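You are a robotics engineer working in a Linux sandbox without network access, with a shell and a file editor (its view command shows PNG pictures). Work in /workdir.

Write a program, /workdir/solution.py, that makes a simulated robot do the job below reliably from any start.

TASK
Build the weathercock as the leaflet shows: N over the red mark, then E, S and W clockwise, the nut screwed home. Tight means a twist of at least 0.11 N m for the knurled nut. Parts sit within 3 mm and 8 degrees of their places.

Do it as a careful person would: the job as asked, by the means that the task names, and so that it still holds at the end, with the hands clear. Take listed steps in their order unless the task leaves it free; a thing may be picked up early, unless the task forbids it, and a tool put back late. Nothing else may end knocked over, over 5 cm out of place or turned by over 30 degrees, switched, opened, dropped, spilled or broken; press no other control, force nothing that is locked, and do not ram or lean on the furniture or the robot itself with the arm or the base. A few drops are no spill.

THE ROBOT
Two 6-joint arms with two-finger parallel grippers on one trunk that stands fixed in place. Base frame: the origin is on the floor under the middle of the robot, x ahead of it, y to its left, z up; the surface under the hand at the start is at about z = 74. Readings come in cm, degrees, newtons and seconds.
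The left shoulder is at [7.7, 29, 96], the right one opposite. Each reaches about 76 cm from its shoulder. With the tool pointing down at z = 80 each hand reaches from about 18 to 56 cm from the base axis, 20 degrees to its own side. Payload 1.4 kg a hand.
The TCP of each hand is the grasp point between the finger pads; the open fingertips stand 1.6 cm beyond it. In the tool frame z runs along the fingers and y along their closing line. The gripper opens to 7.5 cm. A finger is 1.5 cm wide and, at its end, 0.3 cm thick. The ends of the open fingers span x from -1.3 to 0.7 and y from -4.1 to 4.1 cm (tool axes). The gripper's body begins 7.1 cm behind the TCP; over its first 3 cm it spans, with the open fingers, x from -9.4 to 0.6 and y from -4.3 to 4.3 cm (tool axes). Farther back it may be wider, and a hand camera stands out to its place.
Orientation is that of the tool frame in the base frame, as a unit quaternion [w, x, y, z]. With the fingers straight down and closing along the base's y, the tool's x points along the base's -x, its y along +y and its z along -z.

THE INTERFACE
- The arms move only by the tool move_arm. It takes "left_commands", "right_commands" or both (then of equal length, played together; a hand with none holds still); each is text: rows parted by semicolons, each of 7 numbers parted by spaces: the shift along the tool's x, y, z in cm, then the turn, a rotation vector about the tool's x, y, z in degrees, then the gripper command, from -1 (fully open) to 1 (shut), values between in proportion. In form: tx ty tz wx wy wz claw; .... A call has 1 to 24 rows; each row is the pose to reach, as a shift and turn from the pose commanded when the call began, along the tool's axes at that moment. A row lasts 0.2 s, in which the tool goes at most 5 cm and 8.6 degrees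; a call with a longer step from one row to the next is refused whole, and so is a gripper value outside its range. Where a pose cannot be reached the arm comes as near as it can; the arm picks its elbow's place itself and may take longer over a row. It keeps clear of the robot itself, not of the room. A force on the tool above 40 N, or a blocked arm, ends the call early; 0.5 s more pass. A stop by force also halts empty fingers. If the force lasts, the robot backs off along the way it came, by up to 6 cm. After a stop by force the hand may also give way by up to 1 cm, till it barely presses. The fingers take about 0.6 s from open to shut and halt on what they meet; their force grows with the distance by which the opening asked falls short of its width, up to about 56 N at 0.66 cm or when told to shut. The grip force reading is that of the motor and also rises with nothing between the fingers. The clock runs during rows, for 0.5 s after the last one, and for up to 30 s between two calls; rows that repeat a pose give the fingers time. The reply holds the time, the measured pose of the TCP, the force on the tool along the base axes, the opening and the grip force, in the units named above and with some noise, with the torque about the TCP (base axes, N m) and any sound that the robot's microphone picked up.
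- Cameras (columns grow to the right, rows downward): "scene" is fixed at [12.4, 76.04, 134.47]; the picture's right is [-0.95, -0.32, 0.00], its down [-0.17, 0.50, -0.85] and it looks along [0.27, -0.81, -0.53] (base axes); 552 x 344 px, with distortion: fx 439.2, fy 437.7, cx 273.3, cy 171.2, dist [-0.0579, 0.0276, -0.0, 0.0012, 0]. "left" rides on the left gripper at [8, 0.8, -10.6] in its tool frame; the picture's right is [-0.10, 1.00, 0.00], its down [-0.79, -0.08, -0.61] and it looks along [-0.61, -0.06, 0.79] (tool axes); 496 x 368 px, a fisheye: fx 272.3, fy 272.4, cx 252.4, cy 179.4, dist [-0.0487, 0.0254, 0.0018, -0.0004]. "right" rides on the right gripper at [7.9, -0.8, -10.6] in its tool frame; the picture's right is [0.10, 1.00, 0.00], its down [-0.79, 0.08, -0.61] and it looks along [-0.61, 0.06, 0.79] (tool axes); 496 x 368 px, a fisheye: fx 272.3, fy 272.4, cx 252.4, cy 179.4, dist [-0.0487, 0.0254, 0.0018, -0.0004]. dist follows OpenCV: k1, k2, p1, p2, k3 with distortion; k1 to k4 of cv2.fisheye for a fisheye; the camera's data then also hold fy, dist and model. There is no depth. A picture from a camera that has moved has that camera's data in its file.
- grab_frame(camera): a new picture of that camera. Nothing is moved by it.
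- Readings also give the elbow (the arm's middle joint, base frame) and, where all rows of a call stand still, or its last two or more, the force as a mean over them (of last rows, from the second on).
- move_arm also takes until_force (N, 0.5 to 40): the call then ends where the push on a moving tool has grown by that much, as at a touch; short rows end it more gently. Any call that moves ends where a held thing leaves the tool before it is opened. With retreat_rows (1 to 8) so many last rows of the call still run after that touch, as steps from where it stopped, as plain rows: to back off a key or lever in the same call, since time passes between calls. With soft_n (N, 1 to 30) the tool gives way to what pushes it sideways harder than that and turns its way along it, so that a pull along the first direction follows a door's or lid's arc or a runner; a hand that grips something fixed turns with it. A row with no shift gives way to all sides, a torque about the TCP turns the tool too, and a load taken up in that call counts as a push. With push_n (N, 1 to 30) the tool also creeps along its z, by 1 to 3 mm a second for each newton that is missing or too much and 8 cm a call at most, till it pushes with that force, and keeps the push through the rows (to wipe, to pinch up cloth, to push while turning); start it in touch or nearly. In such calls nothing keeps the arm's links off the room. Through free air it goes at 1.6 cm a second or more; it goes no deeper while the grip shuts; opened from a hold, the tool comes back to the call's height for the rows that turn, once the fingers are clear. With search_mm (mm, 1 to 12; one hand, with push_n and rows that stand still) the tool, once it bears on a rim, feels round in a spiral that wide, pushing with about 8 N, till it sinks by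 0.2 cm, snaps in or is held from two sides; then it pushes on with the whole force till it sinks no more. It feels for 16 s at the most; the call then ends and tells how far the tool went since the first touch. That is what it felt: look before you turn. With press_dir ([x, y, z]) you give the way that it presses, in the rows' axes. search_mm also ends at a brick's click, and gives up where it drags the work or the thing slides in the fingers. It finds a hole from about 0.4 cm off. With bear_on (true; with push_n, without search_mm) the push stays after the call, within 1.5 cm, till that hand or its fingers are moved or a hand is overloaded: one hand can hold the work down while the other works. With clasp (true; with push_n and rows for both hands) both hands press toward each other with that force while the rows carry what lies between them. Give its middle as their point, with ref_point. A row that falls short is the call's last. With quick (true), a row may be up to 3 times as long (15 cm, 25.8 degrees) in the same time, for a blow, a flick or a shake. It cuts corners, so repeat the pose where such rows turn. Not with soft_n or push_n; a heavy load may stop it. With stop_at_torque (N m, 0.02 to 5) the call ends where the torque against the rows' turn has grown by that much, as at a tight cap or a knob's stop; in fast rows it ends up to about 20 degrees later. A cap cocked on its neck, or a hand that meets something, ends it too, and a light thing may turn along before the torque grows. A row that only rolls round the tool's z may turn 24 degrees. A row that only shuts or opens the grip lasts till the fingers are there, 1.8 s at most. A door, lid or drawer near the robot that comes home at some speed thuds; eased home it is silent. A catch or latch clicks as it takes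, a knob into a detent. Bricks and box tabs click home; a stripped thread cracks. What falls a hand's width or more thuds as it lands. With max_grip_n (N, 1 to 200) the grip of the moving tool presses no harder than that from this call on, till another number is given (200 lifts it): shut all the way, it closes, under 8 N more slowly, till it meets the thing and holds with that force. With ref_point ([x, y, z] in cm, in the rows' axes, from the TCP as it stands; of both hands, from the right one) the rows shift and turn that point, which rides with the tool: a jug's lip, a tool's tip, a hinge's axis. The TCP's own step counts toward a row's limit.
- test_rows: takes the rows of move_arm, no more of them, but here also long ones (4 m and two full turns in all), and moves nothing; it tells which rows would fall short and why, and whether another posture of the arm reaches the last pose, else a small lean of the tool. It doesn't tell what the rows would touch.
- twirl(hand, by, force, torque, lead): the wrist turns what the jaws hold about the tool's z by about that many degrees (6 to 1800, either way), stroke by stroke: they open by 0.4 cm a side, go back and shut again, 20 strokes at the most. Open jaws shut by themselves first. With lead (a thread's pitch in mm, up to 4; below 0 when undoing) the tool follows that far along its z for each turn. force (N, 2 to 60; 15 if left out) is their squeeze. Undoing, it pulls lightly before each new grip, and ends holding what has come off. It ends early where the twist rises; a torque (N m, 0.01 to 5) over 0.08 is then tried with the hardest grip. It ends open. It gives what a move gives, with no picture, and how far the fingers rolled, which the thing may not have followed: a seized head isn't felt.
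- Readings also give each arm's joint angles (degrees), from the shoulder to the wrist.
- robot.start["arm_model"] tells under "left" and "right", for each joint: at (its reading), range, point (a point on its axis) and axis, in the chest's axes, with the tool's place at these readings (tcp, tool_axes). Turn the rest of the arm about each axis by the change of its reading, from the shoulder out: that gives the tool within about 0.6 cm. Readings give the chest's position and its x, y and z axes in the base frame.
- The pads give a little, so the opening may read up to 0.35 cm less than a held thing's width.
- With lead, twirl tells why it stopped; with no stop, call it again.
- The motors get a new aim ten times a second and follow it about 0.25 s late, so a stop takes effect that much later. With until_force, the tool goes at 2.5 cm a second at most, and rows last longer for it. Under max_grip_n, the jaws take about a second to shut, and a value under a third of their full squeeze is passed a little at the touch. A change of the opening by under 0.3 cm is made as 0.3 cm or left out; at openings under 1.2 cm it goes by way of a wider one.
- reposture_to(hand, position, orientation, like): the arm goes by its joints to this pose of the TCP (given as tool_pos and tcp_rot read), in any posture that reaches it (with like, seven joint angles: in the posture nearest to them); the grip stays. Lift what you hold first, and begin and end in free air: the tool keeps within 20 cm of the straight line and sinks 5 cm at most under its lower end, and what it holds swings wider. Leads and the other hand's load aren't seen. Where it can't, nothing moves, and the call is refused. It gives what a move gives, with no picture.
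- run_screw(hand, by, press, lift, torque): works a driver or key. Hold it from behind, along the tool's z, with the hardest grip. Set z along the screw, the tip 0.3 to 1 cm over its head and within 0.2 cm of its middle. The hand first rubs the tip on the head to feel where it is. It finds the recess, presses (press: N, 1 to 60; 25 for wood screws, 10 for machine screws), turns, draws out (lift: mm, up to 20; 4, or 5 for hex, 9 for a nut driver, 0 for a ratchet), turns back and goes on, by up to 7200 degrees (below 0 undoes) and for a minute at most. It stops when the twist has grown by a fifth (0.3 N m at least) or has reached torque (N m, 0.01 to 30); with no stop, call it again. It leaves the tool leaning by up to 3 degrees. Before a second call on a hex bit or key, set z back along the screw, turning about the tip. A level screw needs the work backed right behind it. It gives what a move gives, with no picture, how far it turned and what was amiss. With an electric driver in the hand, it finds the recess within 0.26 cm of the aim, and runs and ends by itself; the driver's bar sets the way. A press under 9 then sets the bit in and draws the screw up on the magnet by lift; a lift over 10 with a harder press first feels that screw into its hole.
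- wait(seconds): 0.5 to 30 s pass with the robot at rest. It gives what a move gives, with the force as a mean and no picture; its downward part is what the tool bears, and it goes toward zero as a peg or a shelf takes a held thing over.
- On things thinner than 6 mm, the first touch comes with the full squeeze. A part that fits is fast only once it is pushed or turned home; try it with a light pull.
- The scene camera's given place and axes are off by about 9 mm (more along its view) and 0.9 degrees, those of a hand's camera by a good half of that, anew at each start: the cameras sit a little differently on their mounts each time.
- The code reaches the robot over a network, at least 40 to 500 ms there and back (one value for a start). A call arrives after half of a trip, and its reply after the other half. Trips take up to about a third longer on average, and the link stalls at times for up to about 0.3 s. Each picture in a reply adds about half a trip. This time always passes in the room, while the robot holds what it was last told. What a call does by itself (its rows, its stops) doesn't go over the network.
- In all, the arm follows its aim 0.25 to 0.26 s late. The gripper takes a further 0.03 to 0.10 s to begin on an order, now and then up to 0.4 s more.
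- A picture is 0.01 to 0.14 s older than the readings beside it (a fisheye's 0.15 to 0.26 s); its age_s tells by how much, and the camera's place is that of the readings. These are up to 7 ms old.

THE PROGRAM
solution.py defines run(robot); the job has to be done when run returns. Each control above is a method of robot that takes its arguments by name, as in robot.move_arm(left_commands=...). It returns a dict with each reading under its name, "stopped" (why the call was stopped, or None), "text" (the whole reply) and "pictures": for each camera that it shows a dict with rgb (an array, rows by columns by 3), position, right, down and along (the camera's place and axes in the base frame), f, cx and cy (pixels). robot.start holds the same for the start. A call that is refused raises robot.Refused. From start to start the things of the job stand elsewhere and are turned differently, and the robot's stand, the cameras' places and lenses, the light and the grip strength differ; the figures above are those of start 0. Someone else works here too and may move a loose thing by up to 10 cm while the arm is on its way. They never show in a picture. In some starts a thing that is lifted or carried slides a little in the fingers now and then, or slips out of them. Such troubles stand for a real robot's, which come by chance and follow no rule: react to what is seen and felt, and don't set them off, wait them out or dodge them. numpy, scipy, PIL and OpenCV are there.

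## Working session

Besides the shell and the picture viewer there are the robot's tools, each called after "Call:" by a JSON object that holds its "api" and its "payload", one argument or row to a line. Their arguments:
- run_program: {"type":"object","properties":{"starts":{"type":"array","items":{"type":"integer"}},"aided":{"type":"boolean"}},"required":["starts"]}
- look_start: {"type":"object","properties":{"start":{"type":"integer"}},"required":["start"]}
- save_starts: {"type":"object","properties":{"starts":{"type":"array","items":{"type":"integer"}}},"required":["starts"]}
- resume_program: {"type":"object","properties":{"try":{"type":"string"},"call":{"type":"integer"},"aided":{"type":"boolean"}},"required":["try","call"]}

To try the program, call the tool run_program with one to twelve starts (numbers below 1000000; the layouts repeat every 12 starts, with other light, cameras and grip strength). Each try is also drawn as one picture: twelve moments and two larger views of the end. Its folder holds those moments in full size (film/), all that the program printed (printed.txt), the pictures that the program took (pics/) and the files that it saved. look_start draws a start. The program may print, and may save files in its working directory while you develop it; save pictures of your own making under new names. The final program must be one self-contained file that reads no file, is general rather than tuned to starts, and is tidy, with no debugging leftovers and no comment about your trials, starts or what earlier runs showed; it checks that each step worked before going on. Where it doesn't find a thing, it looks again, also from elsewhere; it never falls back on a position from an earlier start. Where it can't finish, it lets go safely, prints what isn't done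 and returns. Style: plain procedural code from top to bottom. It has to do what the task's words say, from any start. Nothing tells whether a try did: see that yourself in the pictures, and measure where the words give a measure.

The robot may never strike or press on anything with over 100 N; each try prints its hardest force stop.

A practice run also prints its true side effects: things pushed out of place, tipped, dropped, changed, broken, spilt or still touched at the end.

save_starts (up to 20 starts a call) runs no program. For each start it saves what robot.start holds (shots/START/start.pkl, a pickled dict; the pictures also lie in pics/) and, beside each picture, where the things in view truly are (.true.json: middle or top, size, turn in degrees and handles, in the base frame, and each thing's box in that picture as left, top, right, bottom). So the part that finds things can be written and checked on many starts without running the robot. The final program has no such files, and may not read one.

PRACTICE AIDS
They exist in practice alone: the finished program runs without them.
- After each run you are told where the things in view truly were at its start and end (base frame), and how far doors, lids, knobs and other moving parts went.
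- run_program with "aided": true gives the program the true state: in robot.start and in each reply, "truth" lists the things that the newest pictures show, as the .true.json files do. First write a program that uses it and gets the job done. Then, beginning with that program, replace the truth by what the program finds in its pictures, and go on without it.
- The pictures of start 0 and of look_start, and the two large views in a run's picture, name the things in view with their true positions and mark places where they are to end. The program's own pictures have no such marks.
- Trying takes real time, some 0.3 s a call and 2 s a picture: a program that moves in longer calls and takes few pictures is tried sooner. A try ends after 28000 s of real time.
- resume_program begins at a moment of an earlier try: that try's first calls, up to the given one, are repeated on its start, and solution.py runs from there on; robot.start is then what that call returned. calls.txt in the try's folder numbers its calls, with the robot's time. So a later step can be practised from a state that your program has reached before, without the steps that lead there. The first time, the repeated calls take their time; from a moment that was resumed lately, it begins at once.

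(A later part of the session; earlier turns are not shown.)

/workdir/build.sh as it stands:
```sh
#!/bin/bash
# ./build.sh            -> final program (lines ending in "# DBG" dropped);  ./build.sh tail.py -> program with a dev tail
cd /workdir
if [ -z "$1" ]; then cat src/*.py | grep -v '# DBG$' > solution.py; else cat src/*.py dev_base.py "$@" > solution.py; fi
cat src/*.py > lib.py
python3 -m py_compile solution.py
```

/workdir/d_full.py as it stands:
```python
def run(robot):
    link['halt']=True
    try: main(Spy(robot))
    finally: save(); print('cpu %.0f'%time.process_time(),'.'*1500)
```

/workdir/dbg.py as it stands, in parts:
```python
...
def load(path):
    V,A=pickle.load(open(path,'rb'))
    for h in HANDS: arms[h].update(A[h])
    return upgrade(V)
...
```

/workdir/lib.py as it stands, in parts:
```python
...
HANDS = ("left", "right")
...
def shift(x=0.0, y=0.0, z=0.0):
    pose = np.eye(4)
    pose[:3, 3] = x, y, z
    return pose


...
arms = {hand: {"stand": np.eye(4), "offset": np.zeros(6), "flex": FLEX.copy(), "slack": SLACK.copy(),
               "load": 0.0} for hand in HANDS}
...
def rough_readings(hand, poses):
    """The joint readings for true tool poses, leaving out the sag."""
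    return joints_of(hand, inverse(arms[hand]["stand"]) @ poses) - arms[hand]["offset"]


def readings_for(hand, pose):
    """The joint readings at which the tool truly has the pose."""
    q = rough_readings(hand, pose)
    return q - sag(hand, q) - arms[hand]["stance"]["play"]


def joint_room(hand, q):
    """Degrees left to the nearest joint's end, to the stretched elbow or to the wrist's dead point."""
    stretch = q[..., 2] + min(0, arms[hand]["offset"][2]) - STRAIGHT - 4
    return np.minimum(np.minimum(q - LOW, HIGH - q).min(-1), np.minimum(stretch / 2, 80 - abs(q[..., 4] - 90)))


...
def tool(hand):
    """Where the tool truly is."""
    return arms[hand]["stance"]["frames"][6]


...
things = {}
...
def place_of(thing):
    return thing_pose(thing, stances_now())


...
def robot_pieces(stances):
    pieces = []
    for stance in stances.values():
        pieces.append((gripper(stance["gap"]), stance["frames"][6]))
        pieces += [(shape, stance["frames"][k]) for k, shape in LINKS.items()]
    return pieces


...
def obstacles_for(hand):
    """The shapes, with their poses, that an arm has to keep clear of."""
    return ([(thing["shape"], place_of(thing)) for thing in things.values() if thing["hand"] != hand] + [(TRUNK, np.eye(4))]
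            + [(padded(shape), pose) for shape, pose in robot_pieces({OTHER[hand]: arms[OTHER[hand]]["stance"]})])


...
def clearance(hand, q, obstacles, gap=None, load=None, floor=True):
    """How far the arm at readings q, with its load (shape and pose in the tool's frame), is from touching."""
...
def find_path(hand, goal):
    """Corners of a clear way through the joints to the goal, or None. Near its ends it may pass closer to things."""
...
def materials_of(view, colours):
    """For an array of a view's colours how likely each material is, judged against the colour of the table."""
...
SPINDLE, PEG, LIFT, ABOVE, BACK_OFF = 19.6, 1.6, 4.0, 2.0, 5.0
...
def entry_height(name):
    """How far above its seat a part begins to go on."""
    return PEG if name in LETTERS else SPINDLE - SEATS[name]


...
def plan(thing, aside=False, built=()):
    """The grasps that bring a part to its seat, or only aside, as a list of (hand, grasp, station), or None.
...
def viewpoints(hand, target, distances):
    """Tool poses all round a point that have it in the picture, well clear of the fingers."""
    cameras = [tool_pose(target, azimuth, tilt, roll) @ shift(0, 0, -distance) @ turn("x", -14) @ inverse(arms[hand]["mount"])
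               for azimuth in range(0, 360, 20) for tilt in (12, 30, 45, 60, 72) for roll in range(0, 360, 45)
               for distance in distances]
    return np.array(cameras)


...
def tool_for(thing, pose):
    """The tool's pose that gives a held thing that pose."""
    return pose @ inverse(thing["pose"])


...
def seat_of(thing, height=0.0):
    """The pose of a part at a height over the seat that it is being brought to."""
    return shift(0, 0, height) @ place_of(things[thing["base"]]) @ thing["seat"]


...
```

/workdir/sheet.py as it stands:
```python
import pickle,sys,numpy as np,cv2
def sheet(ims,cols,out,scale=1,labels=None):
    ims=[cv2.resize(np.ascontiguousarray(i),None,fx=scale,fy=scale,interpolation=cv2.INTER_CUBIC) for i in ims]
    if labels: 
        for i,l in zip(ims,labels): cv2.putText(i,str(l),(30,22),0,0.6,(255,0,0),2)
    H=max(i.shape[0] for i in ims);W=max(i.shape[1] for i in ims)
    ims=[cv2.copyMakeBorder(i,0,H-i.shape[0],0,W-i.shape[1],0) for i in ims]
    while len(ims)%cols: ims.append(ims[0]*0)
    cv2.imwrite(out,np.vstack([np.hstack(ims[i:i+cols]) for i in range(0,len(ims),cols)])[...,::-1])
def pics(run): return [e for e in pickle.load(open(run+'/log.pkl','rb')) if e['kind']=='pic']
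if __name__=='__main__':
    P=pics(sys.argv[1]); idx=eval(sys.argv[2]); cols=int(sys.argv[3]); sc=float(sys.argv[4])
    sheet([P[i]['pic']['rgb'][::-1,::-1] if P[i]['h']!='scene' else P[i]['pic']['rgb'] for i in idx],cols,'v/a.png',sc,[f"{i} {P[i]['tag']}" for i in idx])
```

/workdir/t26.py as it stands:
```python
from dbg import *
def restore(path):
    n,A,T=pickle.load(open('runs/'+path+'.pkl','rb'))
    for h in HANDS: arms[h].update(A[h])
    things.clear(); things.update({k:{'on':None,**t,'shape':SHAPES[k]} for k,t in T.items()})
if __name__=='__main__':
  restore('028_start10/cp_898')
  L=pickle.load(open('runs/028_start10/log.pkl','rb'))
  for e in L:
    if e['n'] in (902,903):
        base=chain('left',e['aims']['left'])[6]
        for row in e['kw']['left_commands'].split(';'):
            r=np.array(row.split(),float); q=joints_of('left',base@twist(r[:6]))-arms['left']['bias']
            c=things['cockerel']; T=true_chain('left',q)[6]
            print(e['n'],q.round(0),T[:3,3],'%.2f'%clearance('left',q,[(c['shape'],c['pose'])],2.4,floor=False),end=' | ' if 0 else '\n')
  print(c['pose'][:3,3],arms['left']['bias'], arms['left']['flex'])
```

```bash
cd /workdir && cat > t27.py <<'E'
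import pickle,glob,numpy as np
np.set_printoptions(precision=3,suppress=True,linewidth=200)
R=[]
for f in sorted(glob.glob('runs/029_start*/res.pkl')):
    r=pickle.load(open(f,'rb')); R+=[(f[5:15],)+x for x in r]
print(len(R))
for m in 'AHBC':
    r=[x for x in R if x[3]==m]
    e1=np.array([x[4] for x in r]); e2=np.array([x[5] for x in r])
    l1=np.linalg.norm(e1[:,:2],axis=1); l2=np.linalg.norm(e2[:,:2],axis=1)
    print(m,len(r),'hover lat med %.3f p90 %.3f z %.2f±%.2f'%(np.median(l1),np.percentile(l1,90),e1[:,2].mean(),e1[:,2].std()),'| at0 lat med %.3f p90 %.3f z %.2f±%.2f'%(np.median(l2),np.percentile(l2,90),e2[:,2].mean(),e2[:,2].std()),'ang %.1f p90 %.1f'%(np.median([x[6] for x in r]),np.percentile([x[6] for x in r],90)),'calls %.1f s %.1f'%(np.mean([x[7] for x in r]),np.mean([x[8] for x in r])))
for key in sorted({x[:3] for x in R}):
    print(key,*['%s %s'%(m,np.array([np.linalg.norm(x[5][:2]) for x in R if x[:3]==key and x[3]==m]).round(2)) for m in 'AHBC'])
E
python3 t27.py; cat dbg.py | head -80; nproc
```

```text
228
A 57 hover lat med 0.115 p90 0.239 z 0.35±0.71 | at0 lat med 0.109 p90 0.201 z 0.06±0.61 ang 0.4 p90 0.8 calls 5.0 s 9.4
H 57 hover lat med 0.114 p90 0.179 z 0.15±0.33 | at0 lat med 0.107 p90 0.203 z -0.07±0.39 ang 0.3 p90 0.7 calls 5.0 s 9.3
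B 57 hover lat med 0.037 p90 0.086 z 0.15±0.43 | at0 lat med 0.053 p90 0.112 z 0.06±0.34 ang 0.8 p90 1.8 calls 8.3 s 11.2
C 57 hover lat med 0.083 p90 0.159 z 0.28±0.20 | at0 lat med 0.083 p90 0.164 z 0.03±0.23 ang 0.3 p90 0.6 calls 5.0 s 7.9
('029_start0', 'E', 'right') A [0.19 0.17 0.18] H [0.1  0.22 0.25] B [0.06 0.07 0.08] C [0.09 0.18 0.16]
('029_start0', 'N', 'right') A [0.14 0.14 0.18] H [0.11 0.03 0.21] B [0.04 0.03 0.02] C [0.03 0.07 0.06]
('029_start1', 'E', 'left') A [0.1  0.08 0.03] H [0.06 0.05 0.04] B [0.06 0.11 0.03] C [0.03 0.19 0.08]
('029_start1', 'N', 'right') A [0.08 0.07 0.12] H [0.19 0.07 0.08] B [0.   0.03 0.08] C [0.03 0.04 0.08]
('029_start2', 'hub', 'left') A [0.15 0.15 0.19] H [0.09 0.07 0.09] B [0.06 0.03 0.05] C [0.06 0.04 0.15]
('029_start2', 'large ball', 'right') A [0.09 0.03 0.03] H [0.21 0.12 0.03] B [0.04 0.08 0.09] C [0.04 0.11 0.25]
('029_start3', 'E', 'left') A [0.07 0.13 0.07] H [0.2  0.1  0.26] B [0.02 0.04 0.09] C [0.04 0.11 0.09]
('029_start3', 'N', 'right') A [0.25 0.07 0.04] H [0.16 0.08 0.15] B [0.03 0.32 0.03] C [0.21 0.1  0.08]
('029_start4', 'S', 'left') A [0.29 0.2  0.12] H [0.11 0.13 0.2 ] B [0.11 0.02 0.04] C [0.11 0.09 0.08]
('029_start4', 'W', 'right') A [0.16 0.15 0.22] H [0.09 0.21 0.05] B [0.04 0.06 0.11] C [0.05 0.14 0.14]
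('029_start5', 'ring', 'left') A [0.05 0.05 0.09] H [0.14 0.08 0.06] B [0.05 0.05 0.08] C [0.06 0.1  0.03]
('029_start5', 'small ball', 'right') A [0.13 0.1  0.1 ] H [0.06 0.07 0.11] B [0.05 0.08 0.07] C [0.09 0.1  0.12]
('029_start6', 'arrow', 'right') A [0.67 0.09 0.08] H [0.12 0.11 0.09] B [0.18 0.19 0.1 ] C [0.12 0.13 0.13]
('029_start6', 'nut', 'right') A [0.2  0.09 0.16] H [0.1  0.17 0.06] B [0.07 0.17 0.02] C [0.1  0.05 0.23]
('029_start7', 'N', 'right') A [0.06 0.08 0.15] H [0.03 0.14 0.19] B [0.05 0.05 0.06] C [0.13 0.01 0.03]
('029_start8', 'S', 'left') A [0.01 0.03 0.06] H [0.05 0.06 0.11] B [0.04 0.03 0.07] C [0.03 0.04 0.06]
('029_start8', 'W', 'right') A [0.19 0.11 0.13] H [0.13 0.13 0.12] B [0.04 0.02 0.05] C [0.18 0.02 0.05]
('029_start9', 'E', 'right') A [0.17 0.08 0.12] H [0.12 0.11 0.12] B [0.08 0.07 0.03] C [0.13 0.04 0.09]
('029_start9', 'N', 'right') A [0.03 0.11 0.23] H [0.08 0.08 0.1 ] B [0.06 0.04 0.19] C [0.01 0.03 0.08]
from lib import *
import pickle
from sheet import sheet
np.set_printoptions(precision=2,suppress=True,linewidth=200)
def upgrade(V):
    for v in V:
        if 'stances' not in v:
            v['stances']={h:dict(q=v['state'][h][0],gap=v['state'][h][1],play=v['play'] if h==v['hand'] else np.zeros(6)) for h in HANDS}
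        v['image']=v['rgb'].astype(np.float32); place_view(v)
    return V
def load(path):
    V,A=pickle.load(open(path,'rb'))
    for h in HANDS: arms[h].update(A[h])
    return upgrade(V)
def draw(v,traces,centre=None,half=None,size=400,label='',gamma=.7):
    if centre is None: c=np.array([248,184.]); half=248
    else: c=project(v,np.array(centre)); half=half*272/length(v['camera'][:3,3]-centre)
    k=size/2/half; M=np.array([[-k,0,size/2+k*c[0]],[0,-k,size/2+k*c[1]]])
    im=cv2.warpAffine(v['rgb'],M,(size,size),flags=cv2.INTER_CUBIC); im=(255*(im/255.)**gamma).astype(np.uint8)
    for f in traces:
        if f is None or f['view'] is not v: continue
        m,p,_=trace_misses(f); px=project(v,p); ok=(np.exp(-.5*(m/.9)**2)*np.minimum(1,2*f['suits'])).max(1)
        for q,o in zip(px@M[:,:2].T+M[:,2],ok): cv2.circle(im,(int(q[0]*16),int(q[1]*16)),18,(0,255,0) if o>.5 else (255,0,0),-1,cv2.LINE_AA,4)
    cv2.putText(im,label,(4,14),0,.5,(255,0,255)); return im
def wire(v,scene,scale=1.3):
    im=cv2.resize((255*(v['rgb']/255.)**.6).astype(np.uint8),None,fx=scale,fy=scale,interpolation=cv2.INTER_CUBIC)
    for sh,pose in scene:
        eye=carry(inverse(pose),v['camera'][:3,3]); E=sh['edges']; fc=np.einsum('nkd,nd->nk',E[:,2:],eye-E[:,0])>0
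        for a,b in E[fc[:,0]!=fc[:,1],:2]:
            P=carry(pose,np.linspace(a,b,8))
            if carry(inverse(v['camera']),P)[:,2].min()>.5: cv2.polylines(im,[(((project(v,P)+.5)*scale-.5)*16).astype(np.int32)],False,(255,0,0),1,cv2.LINE_AA,4)
    return im[::-1,::-1]
from layouts import layout
GAUGE=shift(-1.0,-.72,0)@about((54,-4,74),turn('z',-.9))
LONG={'large':'large ball','small':'small ball','cock':'cockerel'}
def truth_things(s,gauge=GAUGE):
    out={}
    for n,t in layout(s).items():
        n=LONG.get(n,n); T=gauge@shift(t['centre'][0],t['centre'][1],74)@turn('z',t['yaw'])
        if n in LETTERS: T=T@shift(-3.7,.5,.8)@turn('y',4.3)@turn('x',90)
        if n=='foot': T=T@turn('z',90)
        if n=='cockerel': T=T@shift(1,0,0)
        out[n]=new_thing(n,T)
    return out
def near_views(V,p,n):
    def cost(v):
        px=project(v,np.array(p)); e=v['camera'][:3,3]-p
        ok=(40<px[0]<455) and 30<px[1]<(135 if abs(px[0]-250)<190 and abs(px[0]-240)>45 else 260) and carry(inverse(v['camera']),p)[2]>0
        return length(e)+1000*(not ok)
    return sorted(V,key=cost)[:n]
import glob
def cal_path(s): return (glob.glob(f'/workdir/runs/010_start{s}/views.pkl')+glob.glob(f'/workdir/runs/011_start{s}/views.pkl'))[0]
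def truth_of(s):
    from layouts import SHORT
    L=pickle.load(open(cal_path(s).replace('views','log'),'rb')); d={}
    for e in L:
        for t in e['reply'].get('truth') or []:
            if t['name'] in SHORT: d[LONG.get(SHORT[t['name']],SHORT[t['name']])]=t
    return d
def restage(v):
    things.clear(); things.update({n:new_thing(n,T,h) for n,(T,h) in v['things'].items()})
def shots(run,idx,name,half=6,size=400,cols=4,names=None,offset=(0,0,0),outline_=True):
    V=load(f'runs/{run}/views.pkl') if isinstance(run,str) else run; ims=[]
    for i in idx:
        v=V[i]; restage(v); t=things[name]; c=carry(thing_pose(t,v['stances']),t['pivot']+offset)
        sc=scene_of(v,things.values())
        tr=[trace(v,things[n],sc,3) for n in (names if names is not None else [name])]
        ims.append(draw(v,tr,c,half,size,'%d n%d %s'%(i,v['n'],v['hand'])))
    sheet(ims,cols,'v/a.png')
def profile(v,T,rx,rz,res=.02,label=''):
    from rect import rect
    e=carry(inverse(T),v['camera'][:3,3]); T2=T@turn('z',heading(e)+90)
    return rect(v,T2@turn('x',180),0,2,0,rx,(-rz[1],-rz[0]),res,label)
2
```

```bash
cd /workdir && cat >> t27.py <<'E'
for key in sorted({x[:3] for x in R}):
    print(key,*['%s %s %s'%(m,np.array([x[4][2] for x in R if x[:3]==key and x[3]==m]).round(2),np.array([x[5][2] for x in R if x[:3]==key and x[3]==m]).round(2)) for m in 'BC'])
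E
python3 t27.py | tail -19; cat t18.py t20.py t17.py
```

```text
('029_start0', 'E', 'right') B [0.81 0.85 0.78] [0.72 0.72 0.65] C [0.81 0.82 0.74] [0.73 0.68 0.66]
('029_start0', 'N', 'right') B [0.02 0.18 0.12] [ 0.02 -0.    0.08] C [0.33 0.16 0.19] [ 0.09  0.07 -0.15]
('029_start1', 'E', 'left') B [ 0.27  0.16 -0.05] [ 0.15 -0.1   0.  ] C [0.28 0.3  0.17] [-0.03  0.05  0.02]
('029_start1', 'N', 'right') B [-0.21  0.02  0.1 ] [-0.13  0.01  0.13] C [0.27 0.21 0.18] [-0.02 -0.02  0.06]
('029_start2', 'hub', 'left') B [0.14 0.68 0.33] [-0.02 -0.04  0.02] C [ 0.52  0.38 -0.04] [ 0.13  0.3  -0.07]
('029_start2', 'large ball', 'right') B [ 0.44 -0.26  0.01] [ 0.22 -0.29 -0.05] C [0.21 0.38 0.32] [ 0.02 -0.23  0.22]
('029_start3', 'E', 'left') B [0.03 0.03 0.39] [0.03 0.03 0.08] C [ 0.45  0.84 -0.06] [ 0.54 -0.28  0.04]
('029_start3', 'N', 'right') B [ 0.46 -0.04  0.19] [ 0.28 -0.19  0.09] C [ 0.42  0.07 -0.05] [ 0.18 -0.36  0.02]
('029_start4', 'S', 'left') B [0.46 0.13 0.23] [ 0.18 -0.05  0.09] C [0.35 0.2  0.13] [-0.07 -0.35  0.13]
('029_start4', 'W', 'right') B [ 0.19 -0.26  0.92] [ 0.   -0.11  0.05] C [0.19 0.24 0.08] [ 0.29 -0.02 -0.15]
('029_start5', 'ring', 'left') B [0.18 0.34 0.37] [0.08 0.1  0.02] C [0.18 0.22 0.29] [0.15 0.01 0.03]
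('029_start5', 'small ball', 'right') B [ 0.39 -0.15  0.52] [-0.02  0.09 -0.11] C [0.23 0.14 0.39] [-0.23  0.2  -0.12]
('029_start6', 'arrow', 'right') B [-2.27  0.55  0.78] [ 2.13 -0.18 -0.36] C [0.01 0.29 0.22] [-0.13 -0.01 -0.09]
('029_start6', 'nut', 'right') B [ 0.19 -0.26  0.04] [ 0.02 -0.28  0.02] C [0.31 0.41 0.07] [ 0.17 -0.1  -0.35]
('029_start7', 'N', 'right') B [0.05 0.15 0.18] [ 0.06  0.02 -0.07] C [0.12 0.25 0.19] [-0.07  0.07 -0.13]
('029_start8', 'S', 'left') B [0.16 0.09 0.17] [0.   0.04 0.  ] C [0.4  0.13 0.28] [ 0.03 -0.38 -0.02]
('029_start8', 'W', 'right') B [-0.04 -0.   -0.12] [-0.05 -0.01 -0.08] C [0.47 0.54 0.16] [ 0.24  0.07 -0.09]
('029_start9', 'E', 'right') B [0.11 0.11 0.3 ] [-0.11 -0.18  0.07] C [-0.06  0.04  0.39] [-0.09 -0.03  0.12]
('029_start9', 'N', 'right') B [-0.15 -0.05 -0.37] [-0.12 -0.06 -0.01] C [0.34 0.19 0.46] [-0.   -0.05 -0.13]
from dbg import *
import sys
run=sys.argv[1]; hand=sys.argv[2]; a,b=int(sys.argv[3]),int(sys.argv[4])
L=pickle.load(open(f'runs/{run}/log.pkl','rb'))
for e,nx in zip(L,L[1:]):
    if a<=e['n']<=b and e['call']=='move_arm' and hand+'_commands' in e['kw']:
        r=e['reply']; q=np.array(r[hand+'_joint angles'])[[0,1,3,4,5,6]]; aim=nx['aims'][hand]
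        print(e['n'],'t%.1f'%r['time'],'q',q,'aim-q',aim-q,'dpos',chain(hand,aim)[6][:3,3]-r[hand+'_tool_pos'],'F',r[hand+'_contact_force'],r[hand+'_torque'])
import pickle,sys
run,word,a=sys.argv[1],sys.argv[2],int(sys.argv[3]); b=int(sys.argv[4]) if len(sys.argv)>4 else 99999
L=pickle.load(open(f'runs/{run}/log.pkl','rb'))
for e in L:
    r=e['reply']
    if a<=e['n']<=b and e['call']!='grab_frame':
        h='left' if 'left_commands' in e['kw'] else 'right'
        t=[(t['centre'],t['yaw'],t['tilt']) for t in r.get('truth') or [] if word in t['name']]
        print(e['n'],r['time'],h[0],r[h+'_tool_pos'],'gap',r[h+'_finger_gap'],r[h+'_gripper_force'],t,r['stopped'] or '',[l for l in r['text'].split('\n') if 'sound' in l or 'hear' in l])
from dbg import *
import sys
run=sys.argv[1]; name=sys.argv[2]; first=int(sys.argv[3])
V=load(f'runs/{run}/views.pkl')
LN={'N':'north arm','E':'east arm','S':'south arm','W':'west arm'}
hubT=None
for i,v in enumerate(V):
    tr={t['name']:t for t in v['truth'] or []}
    if 'compass hub' in tr: hubT=tr['compass hub']
    if v['n']<first or LN[name] not in tr: continue
    restage(v); t=things[name]
    if not t['hand']: continue
    P=thing_pose(t,v['stances']); H=things['hub']['pose']
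    e=tr[LN[name]]
    c=carry(P,t['shape']['middle'])
    est=(c-H[:3,3])[:2]; tru=np.array(e['centre'][:2])-hubT['centre'][:2]
    print(v['n'],v['hand'][0],'est c-hub',est,'yaw %.1f'%heading(P[:3,0]),'hub %.1f'%heading(H[:3,0]),'| true',tru,e['yaw'],e['tilt'],'hub',hubT['yaw'],hubT['centre'],'tool az %.1f'%heading(v['stances'][t['hand']]['frames'][6][:3,2]))
print(e, SHAPES[name]['middle'])
```

```bash
cd /workdir && grep -n -A12 "arrow l\|arrow r" runs/028_start10/printed.txt | cut -c1-220 | head -50; python3 t20.py 028_start10 arrow 380 | awk '{print $1,$2,$3,$(NF-7),$(NF-6),$(NF-5),$(NF-4),$(NF-3),$(NF-2)}' | uniq -f3 | head -40; grep "nut 1" runs/028_start10/printed.txt | cut -c1-160 | sed -n '1p;5p;10p;$p'
```

```text
197:  [442] arrow r start t44 az-42 p1.2 c0.2 r16 > r seat t44 az63 p1.2 c0.2 r26
198-  [445] seen 5.0 [ 0.31 -0.1  -0.06] [ 0.  -0.  -0.8] s0.75/296 like 0.89 T[34.5, -38.9, 75.2] y-178 t0
199-  [447] seen 2.0 [-0.03 -0.03 -0.08] [ 0.  -0.   0.3] s0.78/574 like 0.85 T[34.5, -38.9, 75.2] y-178 t0
200-  [455] off [ 0.13 -0.07 -0.05 -0.14  0.45 -0.2 ] gap 2.26 2.4 [-0.71  0.13  0.4 ]
201-  [457] in hand 2.26 [-0.49  0.01  0.16] [-1.5 -3.2  1.4] s0.31/264 like 0.59 T[34.8, -39.4, 79.1] y170 t0
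202-CHECKPOINT arrow 457
203:  [457] arrow r seat t42 az62 p1.2 c0.2 r25
204-  [466] in hand 2.26 [-0.38  0.01  0.35] [1.7 1.2 4.1] s0.57/444 [ 0.07 -0.02 -0.06] [0.  0.  0.8] s0.75/1057 [-0.02  0.    0.01] [-0.  -0.  -0.8] s0.75/722 like 0.74 T[54.1, 1.1, 96.8] y-84 t3
205-  [469] over [ 0.14 -0.2   0.92]
206-  [470] over [ 0.16  0.12 -0.47]
207-  [472] in hand 2.26 [ 0.   -0.03 -0.02] [3.9 1.2 2.8] s0.65/403 [ 0.1  -0.01  0.08] [ 0.  -0.   0.6] s0.74/1246 [-0.02  0.01  0.02] [-0.   0.  -0.6] s0.75/902 like 0.85 T[54.0, 0.9, 94.5] y-80 t4
208-  [472] entered [ 0.12  0.07 -0.5 ]
209-  [473] eased [-0.1   0.2  -0.22]
210-  [476] lower [ 0.03  0.22 -0.23] 0.4 [-1.0, 0.6, 2.3]
211-  [478] in hand 2.26 [ 0.   -0.04  0.01] [1.9 0.1 0.7] s0.69/320 [ 0.01  0.02 -0.08] [-0.   0.   0.7] s0.70/1376 [-0.    0.01  0.02] [ 0.  -0.  -0.8] s0.72/1073 like 0.88 T[54.0, 0.9, 89.2] y-73 t2
212-  [478] down [ 0.1   0.16 -0.13]
213-  [482] seated [ 0.01  0.01 -0.13] [ 1.  -0.8 -7.4] s0.61/402 like 0.82 T[54.0, 0.9, 89.2] y-78 t0
214-CHECKPOINT arrow 484
215-  [484] nut r start t54 az-13 p0.7 c3.0 r51 > r seat t54 az31 p0.7 c3.0 r37
381 988.5 r 3.62 53.8 [([34.5, -38.9, 75.2], -178.0,
382 990.3 r 3.62 54.6 [([34.5, -38.9, 75.2], -178.0,
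383 992.2 r 3.62 53.8 [([34.5, -38.9, 75.2], -178.0,
384 994.4 r 3.62 54.3 [([34.5, -38.9, 75.2], -178.0,
387 997.0 r 3.62 53.5 [([34.5, -38.9, 75.2], -178.0,
388 998.3 r 3.62 54.4 [([34.5, -38.9, 75.2], -178.0,
389 999.5 r 3.62 54.2 [([34.5, -38.9, 75.2], -178.0,
390 1001.6 r 3.62 54.3 [([34.5, -38.9, 75.2], -178.0,
391 1003.5 r 3.62 54.0 [([34.5, -38.9, 75.2], -178.0,
392 1005.4 r 3.62 53.7 [([34.5, -38.9, 75.2], -178.0,
393 1007.2 r 3.62 54.4 [([34.5, -38.9, 75.2], -178.0,
394 1009.2 r 3.62 53.5 [([34.5, -38.9, 75.2], -178.0,
395 1010.9 r 3.62 54.3 [([34.5, -38.9, 75.2], -178.0,
398 1013.9 r 4.62 0.0 [([34.5, -38.9, 75.2], -178.0,
399 1016.8 r 4.62 0.1 [([34.5, -38.9, 75.2], -178.0,
402 1023.8 l 1.46 0.0 [([34.5, -38.9, 75.2], -178.0,
403 1026.5 l 1.46 0.2 [([34.5, -38.9, 75.2], -178.0,
404 1032.5 r 4.62 0.0 [([34.5, -38.9, 75.2], -178.0,
406 1040.8 l 3.77 0.1 [([34.5, -38.9, 75.2], -178.0,
407 1045.7 l 3.77 0.0 [([34.5, -38.9, 75.2], -178.0,
409 1048.4 l 3.77 0.1 [([34.5, -38.9, 75.2], -178.0,
413 1053.5 l 3.77 0.0 [([34.5, -38.9, 75.2], -178.0,
414 1054.8 l 3.77 0.3 [([34.5, -38.9, 75.2], -178.0,
415 1056.4 l 2.11 54.0 [([34.5, -38.9, 75.2], -178.0,
416 1058.7 l 2.11 53.7 [([34.5, -38.9, 75.2], -178.0,
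419 1067.8 l 2.11 53.9 [([34.5, -38.9, 75.2], -178.0,
420 1073.9 r 4.62 0.1 [([34.5, -38.9, 75.2], -178.0,
424 1080.4 l 2.11 54.0 [([34.5, -38.9, 75.2], -178.0,
425 1082.5 l 2.11 54.4 [([34.5, -38.9, 75.2], -178.0,
426 1084.6 l 2.11 54.1 [([34.5, -38.9, 75.2], -178.0,
431 1092.1 l 2.11 53.8 [([34.5, -38.9, 75.2], -178.0,
434 1097.3 l 2.11 53.5 [([34.5, -38.9, 75.2], -178.0,
437 1100.4 l 3.41 0.1 [([34.5, -38.9, 75.2], -178.0,
441 1110.4 r 4.62 0.1 [([34.5, -38.9, 75.2], -178.0,
442 1113.2 r 4.62 0.0 [([34.5, -38.9, 75.2], -178.0,
443 1121.6 r 3.82 0.0 [([34.5, -38.9, 75.2], -178.0,
444 1124.7 r 3.82 0.1 [([34.5, -38.9, 75.2], -178.0,
446 1127.3 r 3.82 0.0 [([34.5, -38.9, 75.2], -178.0,
450 1132.5 r 3.8 0.1 [([34.5, -38.9, 75.2], -178.0,
451 1133.8 r 3.8 0.0 [([34.5, -38.9, 75.2], -178.0,
  [523] nut 17.16 s0.86 T[54.0, 1.0, 91.9] y31 t0 T[54.0, 1.0, 83.8] y-90 t0
  [596] nut 17.02 s0.87 T[54.0, 1.0, 91.8] y37 t0 T[54.0, 1.0, 83.8] y-90 t0
  [687] nut 16.82 s0.88 T[54.0, 1.0, 91.6] y158 t0 T[54.0, 1.0, 83.8] y-90 t0
  [878] nut 16.39 s0.87 T[54.0, 1.0, 91.2] y31 t0 T[54.0, 1.0, 83.8] y-90 t0
```

```bash
cd /workdir && tail -12 runs/028_start5/printed.txt | cut -c1-250; tail -8 runs/028_start9/printed.txt | cut -c1-250; cat > t28.py <<'E'
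from dbg import *
for s in (1,6,10):
    V=load(f'runs/028_start{s}/views.pkl')
    for h in HANDS:
        U=[]
        for v in V:
            if v['hand']==h:
                v.pop('usual',None); materials_of(v,np.zeros(3)); U.append(v['usual'])
        U=np.array(U,float); print(s,h,'survey',np.median(U[:13],0),np.log(U[:13]).std(0),'ratio sd',np.log(U[:13,0]/U[:13,1]).std().round(3),np.log(U[:13,2]/U[:13,1]).std().round(3),'G',U[:13,1],'\n   later G',U[13:,1].astype(int))
E
./build.sh d_full.py; python3 t28.py
```

```text
CHECKPOINT E 281
  [281] S
  [281] aside W l start t55 az-25 p0.1 c8.0 r49 > l rest(g 34,-16) t55 az-71 p0.1 c8.0 r45
  [284] seen 5.0 [ 0.01 -0.01 -0.01] [ 0.1  0.1 -0.8] s0.76/177 like 0.82 T[59.1, 31.3, 74.6] y71 t90
  [286] seen 2.0 [ 0.03  0.01 -0.02] [0.1 0.2 0.9] s0.75/375 like 0.76 T[59.1, 31.3, 74.6] y71 t90
  [288] off [ 0.06  0.06 -0.04  0.2   0.08  0.22] gap 1.46 1.6 [ 0.05  0.07 -0.02]
  [290] in hand 1.46 [-0.02 -0.04 -0.02] [0.4 1.9 0.4] s0.69/197 like 0.79 T[58.9, 31.2, 78.3] y71 t91
  [290] aside W l rest(g 34,-16) t57 az-70 p0.1 c8.0 r46
Trouble: no clear way for the left arm.
CHECKPOINT trouble 290
Not done: S, W, small ball, ring, arrow, nut, screwing, cockerel.
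cpu 168 ..................................................................................................................................................................................................................................................
  [89] off [ 0.01  0.01 -0.07 -0.6  -0.1   0.22] gap 5.18 5.2 [ 0.01  0.01 -0.08]
  [91] in hand 5.18 [ 0.14 -0.02 -0.24] [ 0.1 -0.9  0.1] s0.70/233 like 0.76 T[37.4, 12.7, 80.2] y127 t1
CHECKPOINT large ball 91
  [91] large ball l seat t43 az40^ p2.3 c0.2 r12
Trouble: the right camera finds no place to look from.
CHECKPOINT trouble 93
Not done: large ball, hub, N, E, S, W, small ball, ring, arrow, nut, screwing, cockerel.
cpu 77 ...................................................................................................................................................................................................................................................
1 left survey [130.5  133.65 140.71] [0.06 0.06 0.06] ratio sd 0.009 0.011 G [130.39 138.78 127.64 133.65 129.25 145.72 123.99 140.   140.04 128.   117.23 135.39 144.82] 
   later G [128 111 118 113 111 102  89 104 129 133 116 117 100  84  93 151 140  80  98  98 106 145 132 138  90 105 119 133 129 131 120 136 126 131 122 128 125]
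1 right survey [128.9  136.3  140.45] [0.07 0.07 0.07] ratio sd 0.006 0.009 G [137.95 130.96 117.06 137.95 148.37 136.3  138.17 149.31 127.12 119.44 129.97 138.84 125.29] 
   later G [ 79  68 107 137 130  70  95 151 136 142 132 149 150 154 137 151 156 142 135 153  88  85  92  80 149 137 140  68  66  54  57  62  63  59  58  63  61  62]
6 left survey [113.23 120.5  132.81] [0.06 0.06 0.05] ratio sd 0.007 0.016 G [132.41 124.2  118.88 114.05 120.5  118.92 116.88 121.67 129.84 132.72 111.22 112.93 122.36] 
   later G [129 131 115 129 126 114 122 111  63]
6 right survey [112.41 116.97 126.2 ] [0.08 0.07 0.06] ratio sd 0.012 0.014 G [114.07 123.2  104.62 122.79 119.66 116.97 118.39 103.   104.21 100.52 122.03 121.66 112.62] 
   later G [118 122 119 119 120]
10 left survey [107.19 125.81 152.62] [0.12 0.12 0.11] ratio sd 0.01 0.012 G [123.62  94.79 132.81 118.97 137.36 127.61 124.74 123.48 148.48 139.63 133.11 125.81 101.76] 
   later G [ 98  86  89  94  97  81 102 106 102 101 110 125 130 124 116 120 107 108 101 112 124 137 135 118 120 139 133 149 141 132 120 130 122 113 110  35  57  59  57  53 121 115 120 121  92  95  94  96  94
  93 104  93  88  89  90  82  87  85  90  87  87  92  88  94  87 116 101 111  89 135  96 113  83 112  88 117  85 124  78 121  80 109  83 112  78 122  85 112  81 122  79 107  81 114  72 126  84 120
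  91 126  79 116  99 117  99]
10 right survey [115.69 127.12 144.29] [0.13 0.12 0.11] ratio sd 0.012 0.017 G [129.34  95.3  117.03 144.25 137.2  133.06 150.83 133.18 118.28 111.   127.12 120.96 107.01] 
   later G [ 69  53  97 107 106  58  81  98  97  97  91 114 106 115  84  67  69  76 106 112 102 105 102 101 107 109 104 113 116 120 130 113 116 113 116  90 105 100 106 109 108 112 116 112  60  90 119 102  93
 101 120 122 119 141 132 123 106  95  94 110 108 112 113 103 107 105 115 133 139]
```

```bash
cd /workdir && python3 t18.py 028_start10 right 446 457; cat > t29.py <<'E'
from t26 import *
import lib,time
restore('028_start5/cp_290')
t=things['W']; steps=plan(t,aside=True); h,g,st=steps[0]
goal=readings_for(h,tool_for(t,shift(0,0,LIFT)@st['pose'])); load=(t['shape'],t['pose']); ob=obstacles_for(h)
print(arms['left']['q'],arms['right']['q'],goal)
names=[n for n,x in things.items() if x['hand']!=h]+['trunk','g','l1','l2','l3']
for q in (arms[h]['q'],goal):
    print(joint_room(h,q),clearance(h,q,ob,load=load),{n:round(c,1) for n,o in zip(names,ob) if (c:=clearance(h,q,[o],load=load,floor=False))<4})
for k in range(3):
    t0=time.time(); p=find_path(h,goal); print(p and len(p),time.time()-t0)
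print({n:place_of(x)[:3,3] for n,x in things.items()})
E
python3 t29.py
```

```text
446 t1127.3 q [ -4.3  13.2 160.1 -30.3 117.3  29.6] aim-q [-0.2   0.37 -0.46  0.01 -0.28 -0.32] dpos [ 0.23 -0.07 -0.  ] F [-3.1, 1.3, -2.2] [-0.06, -0.05, -0.04]
448 t1130.0 q [ -7.   19.9 158.6 -36.2 115.6  27.3] aim-q [-0.02  0.61 -0.8  -0.07 -0.06 -0.36] dpos [ 0.44 -0.12  0.01] F [-2.9, 2.9, 4.4] [0.06, -0.06, 0.02]
449 t1131.3 q [ -7.   20.  158.6 -36.2 115.5  27.1] aim-q [-0.19  0.63 -1.18 -0.07  0.04 -0.34] dpos [ 0.65 -0.23  0.08] F [-5.6, 3.0, 6.9] [0.08, -0.18, 0.05]
450 t1132.5 q [ -7.   20.  158.3 -35.7 115.5  26.8] aim-q [-0.36  0.68 -1.21 -0.57  0.04 -0.04] dpos [ 0.82 -0.32  0.16] F [-9.2, 3.8, 11.1] [0.25, -0.24, 0.1]
451 t1133.8 q [ -7.   19.9 158.3 -35.7 115.5  26.9] aim-q [-0.53  0.83 -1.27 -0.98  0.04  0.71] dpos [ 0.99 -0.35  0.22] F [-8.5, 4.9, 9.5] [0.19, -0.17, 0.16]
452 t1135.1 q [ -7.   19.9 158.3 -35.7 115.5  27.1] aim-q [-0.64  0.91 -1.31 -1.39  0.04  0.73] dpos [ 1.13 -0.41  0.28] F [-8.0, 4.1, 9.8] [0.22, -0.19, 0.21]
453 t1136.3 q [ -7.   19.9 158.3 -35.7 115.5  27.1] aim-q [-0.73  1.   -1.36 -1.8   0.04  0.75] dpos [ 1.27 -0.47  0.33] F [-7.3, 4.2, 10.5] [0.2, -0.07, 0.24]
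454 t1137.7 q [ -7.   19.9 158.3 -35.7 115.5  27.1] aim-q [-0.8   1.08 -1.4  -2.21  0.04  0.78] dpos [ 1.41 -0.51  0.39] F [-9.3, 5.0, 11.9] [0.21, -0.21, 0.21]
455 t1139.3 q [ -7.8  20.6 157.6 -37.5 115.6  27.3] aim-q [-0.    0.38 -0.7  -0.41 -0.06  0.58] dpos [ 0.6  -0.03  0.13] F [-1.0, 1.4, 1.9] [-0.05, 0.03, 0.05]
456 t1141.6 q [ -7.7   7.4 156.4 -22.5 115.4  27.4] aim-q [-0.2  -0.78 -0.81  0.58 -0.23  0.22] dpos [ 0.66 -0.1   0.64] F [-0.7, 0.2, -2.8] [-0.04, -0.03, 0.01]
[ -4.73  36.99 114.97 -23.61  67.21  -9.  ] [-34.91 -15.22 109.65  60.07  89.68  -0.29] [ 52.63  40.87 109.75 -28.5   75.96   0.49]
48.60695686494959 1.4917941027297121 {'foot': np.float64(3.2), 'E': np.float64(1.5)}
45.99250336670453 3.5062102678538527 {'small ball': np.float64(3.5)}
6 8.111156225204468
6 5.6259918212890625
6 12.268699645996094
{'foot': array([58.06, 15.14, 74.26]), 'leaflet': array([76.76, 17.35, 74.  ]), 'rack': array([56.51, 44.52, 74.05]), 'large ball': array([58.  , 15.2 , 76.54]), 'hub': array([58.04, 15.13, 81.14]), 'N': array([54.89, 15.36, 82.78]), 'E': array([58.32, 18.28, 82.84]), 'S': array([78.03, 41.72, 74.86]), 'W': array([56.27, 26.75, 78.67]), 'small ball': array([34.32,  2.87, 74.03]), 'ring': array([47.86, -0.37, 74.07]), 'arrow': array([ 45.86, -25.07,  74.01]), 'nut': array([42.22, -3.73, 74.01]), 'cockerel': array([60.38, -3.42, 74.06])}
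```

```bash
cd /workdir && python3 t20.py 028_start10 arrow 473 484 | cut -c1-120; cat > t30.py <<'E'
from t26 import *
import lib,time
restore('028_start9/cp_93')
thing=things['large ball']; hand='left'; name='large ball'; rise=entry_height(name)
print({n:place_of(x)[:3,3] for n,x in things.items()}, tool(hand), arms[hand]['q'], arms['right']['q'])
shun = [(shape, shift(0, 0, -share * (rise + ABOVE)) @ pose) for shape, pose in robot_pieces({hand: arms[hand]["stance"]}) for share in (0, 0.5, 1)]
target=seat_of(thing,rise)[:3,3]
for D in ((16,20,25,32),(40,),(50,)):
  poses=viewpoints('right',target,D); R=rough_readings('right',poses); jr=joint_room('right',R)
  ob=obstacles_for('right'); ok=np.flatnonzero(jr>4); print(len(R),len(ok))
  c=np.array([(clearance('right',R[k],ob),clearance('right',R[k],shun)) for k in ok[::3]]); print((c>3).sum(0),(c>3).all(1).sum(), np.sort(c.min(1))[-5:])
E
python3 t30.py
```

```text
473 1187.3 r [53.81, 0.7, 94.82] gap 2.26 53.9 [([53.8, 0.9, 94.1], -75.0, 4)]  []
474 1189.4 r [53.95, 0.68, 92.81] gap 2.26 54.1 [([53.9, 0.9, 92.2], -73.0, 2)]  []
475 1191.5 r [53.98, 0.69, 91.5] gap 2.26 54.3 [([54.0, 0.9, 90.8], -73.0, 3)]  []
476 1193.3 r [54.0, 0.74, 89.85] gap 2.26 53.4 [([54.0, 0.9, 89.2], -73.0, 2)]  []
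479 1196.2 r [53.87, 0.66, 89.35] gap 3.46 0.1 [([54.0, 0.9, 89.2], -73.0, 1)]  []
480 1199.1 r [52.6, -2.69, 92.64] gap 3.46 0.0 [([54.0, 0.9, 89.2], -78.0, 0)]  []
483 1206.3 l [31.08, 43.48, 101.22] gap 3.41 0.1 [([54.0, 0.9, 89.2], -78.0, 0)]  []
484 1208.6 l [27.69, 45.04, 101.72] gap 3.41 0.0 [([54.0, 0.9, 89.2], -78.0, 0)]  []
{'foot': array([53.37, 11.75, 74.  ]), 'leaflet': array([72.34,  3.34, 73.85]), 'rack': array([50.82, 41.4 , 73.99]), 'large ball': array([53.28, 11.93, 95.18]), 'hub': array([65.32, 32.73, 73.95]), 'N': array([32.61, 46.08, 74.83]), 'E': array([66.8 , 56.08, 74.82]), 'S': array([36.38, 30.52, 74.86]), 'W': array([54.79, 24.51, 74.83]), 'small ball': array([ 45.18, -24.91,  74.04]), 'ring': array([55.06, -8.63, 74.08]), 'arrow': array([48.26, -0.93, 73.97]), 'nut': array([65.18,  1.77, 73.99]), 'cockerel': array([ 35.13, -22.6 ,  74.07])} [[ 0.56  0.65  0.51 52.93]
 [ 0.47 -0.76  0.45 11.56]
 [ 0.68 -0.01 -0.73 97.75]
 [ 0.    0.    0.    1.  ]] [  38.63   41.36   65.42   61.74  132.41 -105.69] [ -31.84    2.73  135.22  -23.03   50.92 -107.3 ]
2880 197
[0 0] 0 [-1.28 -1.27 -1.21 -1.1  -0.14]
720 44
[0 0] 0 [0.73 0.97 2.27 2.36 2.8 ]
720 33
[6 8] 6 [6.43 7.39 7.7  8.   8.  ]
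```

```bash
cd /workdir && cat > t31.py <<'E'
import re,glob,sys,numpy as np,collections
np.set_printoptions(precision=2,suppress=True,linewidth=200)
D=collections.defaultdict(list)
for f in sorted(glob.glob(f'runs/{sys.argv[1]}_start*/printed.txt')):
    cur=None
    for l in open(f):
        m=re.match(r'\s+\[\d+\] (?:aside )?(large ball|hub|N|E|S|W|small ball|ring|arrow|nut|cockerel) [lr] ',l)
        if m: cur=m.group(1) if m.group(1) not in 'NESW' else 'letter'
        m=re.match(r'\s+\[\d+\] (seen|in hand|lies|seated) .*?s(\d\.\d\d)/.*like (-?\d\.\d\d)',l)
        if m: D[m.group(1),cur].append((float(m.group(2)),float(m.group(3))))
        m=re.match(r'\s+\[\d+\] (down) \[(.*?)\]',l)
        if m: D['down',cur].append((float(m.group(2).split()[2]),0))
for k in sorted(D):
    a=np.array(D[k]); w=np.sort(a[:,0]+2*a[:,1])
    print(k,len(a),'support',np.sort(a[:,0])[[0,len(a)//2,-1]],'worth',w[:5],'med %.2f'%np.median(w))
E
python3 t31.py 028; cat t4.py
```

```text
('down', 'arrow') 1 support [-0.13 -0.13 -0.13] worth [-0.13] med -0.13
('down', 'hub') 12 support [-0.12  0.11  2.11] worth [-0.12 -0.1  -0.09 -0.07 -0.05] med 0.04
('down', 'large ball') 14 support [-0.16  0.11  3.88] worth [-0.16 -0.14 -0.13 -0.08 -0.08] med 0.07
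('down', 'letter') 13 support [0.04 0.08 0.13] worth [0.04 0.05 0.06 0.07 0.07] med 0.08
('down', 'nut') 1 support [-0.13 -0.13 -0.13] worth [-0.13] med -0.13
('down', 'ring') 1 support [-0.13 -0.13 -0.13] worth [-0.13] med -0.13
('down', 'small ball') 1 support [-0.05 -0.05 -0.05] worth [-0.05] med -0.05
('in hand', 'arrow') 4 support [0.31 0.65 0.69] worth [1.49 2.05 2.35 2.45] med 2.20
('in hand', 'cockerel') 2 support [0.42 0.66 0.66] worth [2.24 2.46] med 2.35
('in hand', 'hub') 39 support [0.65 0.76 0.83] worth [1.88 2.2  2.22 2.22 2.23] med 2.42
('in hand', 'large ball') 50 support [0.47 0.66 0.78] worth [1.55 1.66 1.83 1.83 1.94] med 2.42
('in hand', 'letter') 140 support [0.51 0.72 0.85] worth [1.01 1.76 1.86 1.89 1.92] med 2.38
('in hand', 'nut') 4 support [0.81 0.82 0.86] worth [2.12 2.3  2.46 2.47] med 2.38
('in hand', 'ring') 4 support [0.33 0.65 0.67] worth [0.83 1.03 1.89 1.93] med 1.46
('in hand', 'small ball') 4 support [0.57 0.71 0.72] worth [1.35 2.48 2.53 2.55] med 2.50
('lies', 'cockerel') 1 support [0.67 0.67 0.67] worth [2.51] med 2.51
('lies', 'large ball') 1 support [0.77 0.77 0.77] worth [2.35] med 2.35
('lies', 'letter') 22 support [0.54 0.64 0.82] worth [1.62 2.31 2.32 2.38 2.39] med 2.43
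('seated', 'arrow') 1 support [0.61 0.61 0.61] worth [2.25] med 2.25
('seated', 'hub') 9 support [0.74 0.81 0.85] worth [2.58 2.61 2.62 2.62 2.63] med 2.63
('seated', 'large ball') 11 support [0.64 0.73 0.79] worth [1.98 2.16 2.25 2.29 2.34] med 2.35
('seated', 'letter') 13 support [0.65 0.72 0.8 ] worth [1.89 2.03 2.12 2.25 2.27] med 2.34
('seated', 'nut') 1 support [0.8 0.8 0.8] worth [2.48] med 2.48
('seated', 'ring') 1 support [0.78 0.78 0.78] worth [2.34] med 2.34
('seated', 'small ball') 1 support [0.64 0.64 0.64] worth [2.34] med 2.34
('seen', 'arrow') 2 support [0.75 0.78 0.78] worth [2.48 2.53] med 2.50
('seen', 'cockerel') 3 support [0.26 0.7  0.71] worth [0.68 2.5  2.61] med 2.50
('seen', 'hub') 19 support [0.05 0.79 0.83] worth [-0.13  2.27  2.29  2.3   2.38] med 2.52
('seen', 'large ball') 26 support [0.62 0.74 0.82] worth [1.4  1.86 1.95 2.01 2.05] med 2.17
('seen', 'letter') 82 support [0.39 0.65 0.82] worth [1.58 1.66 1.88 1.92 2.01] med 2.41
('seen', 'nut') 2 support [0.85 0.86 0.86] worth [2.58 2.63] med 2.60
('seen', 'ring') 3 support [0.51 0.52 0.74] worth [0.72 1.05 1.3 ] med 1.05
('seen', 'small ball') 3 support [0.13 0.75 0.77] worth [0.41 2.65 2.65] med 2.65
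from dbg import *
import sys,time
for s in eval(sys.argv[1]):
    V=load(cal_path(s)); P=pickle.load(open(f'v/poses{s}.pkl','rb')); t0=time.time(); link['cands']=[]
    survey(V); print('layout',s,round(time.time()-t0), 'missing',[n for n in PARTS+['foot','rack','leaflet'] if n not in things]); o=[]
    for n,t in things.items():
        if n in P:
            d=length(carry(t['pose'],t['pivot'])-carry(P[n],t['pivot'])); a=gap_between(t['pose'],P[n])[1]; a=0 if n in ROUND else wrap(a,90) if n=='hub' else a
            rival=max([sum(w) for m,mid,w in link['cands'] if (m==n)!=(length(mid-carry(t['pose'],t['pivot']))<1.5) and (m==n or n in LETTERS and m in LETTERS)]+[0])
            o.append('%s %s%.2f/%.0f (%.2f %.2f %.2f; +%.2f)'%(n[:5],'BAD ' if d>.4 or abs(a)>6 else '',d,a,*t['worth'],sum(t['worth'])-rival))
        else: o.append('%s %s (%.2f %.2f)'%(n,untwist(inverse(things['foot']['pose'])@t['pose']).round(1),*t['worth'][:2]))
    print('  '+' | '.join(o))
    pickle.dump({n:t['pose'] for n,t in things.items()},open(f'v/found{s}.pkl','wb'))
```

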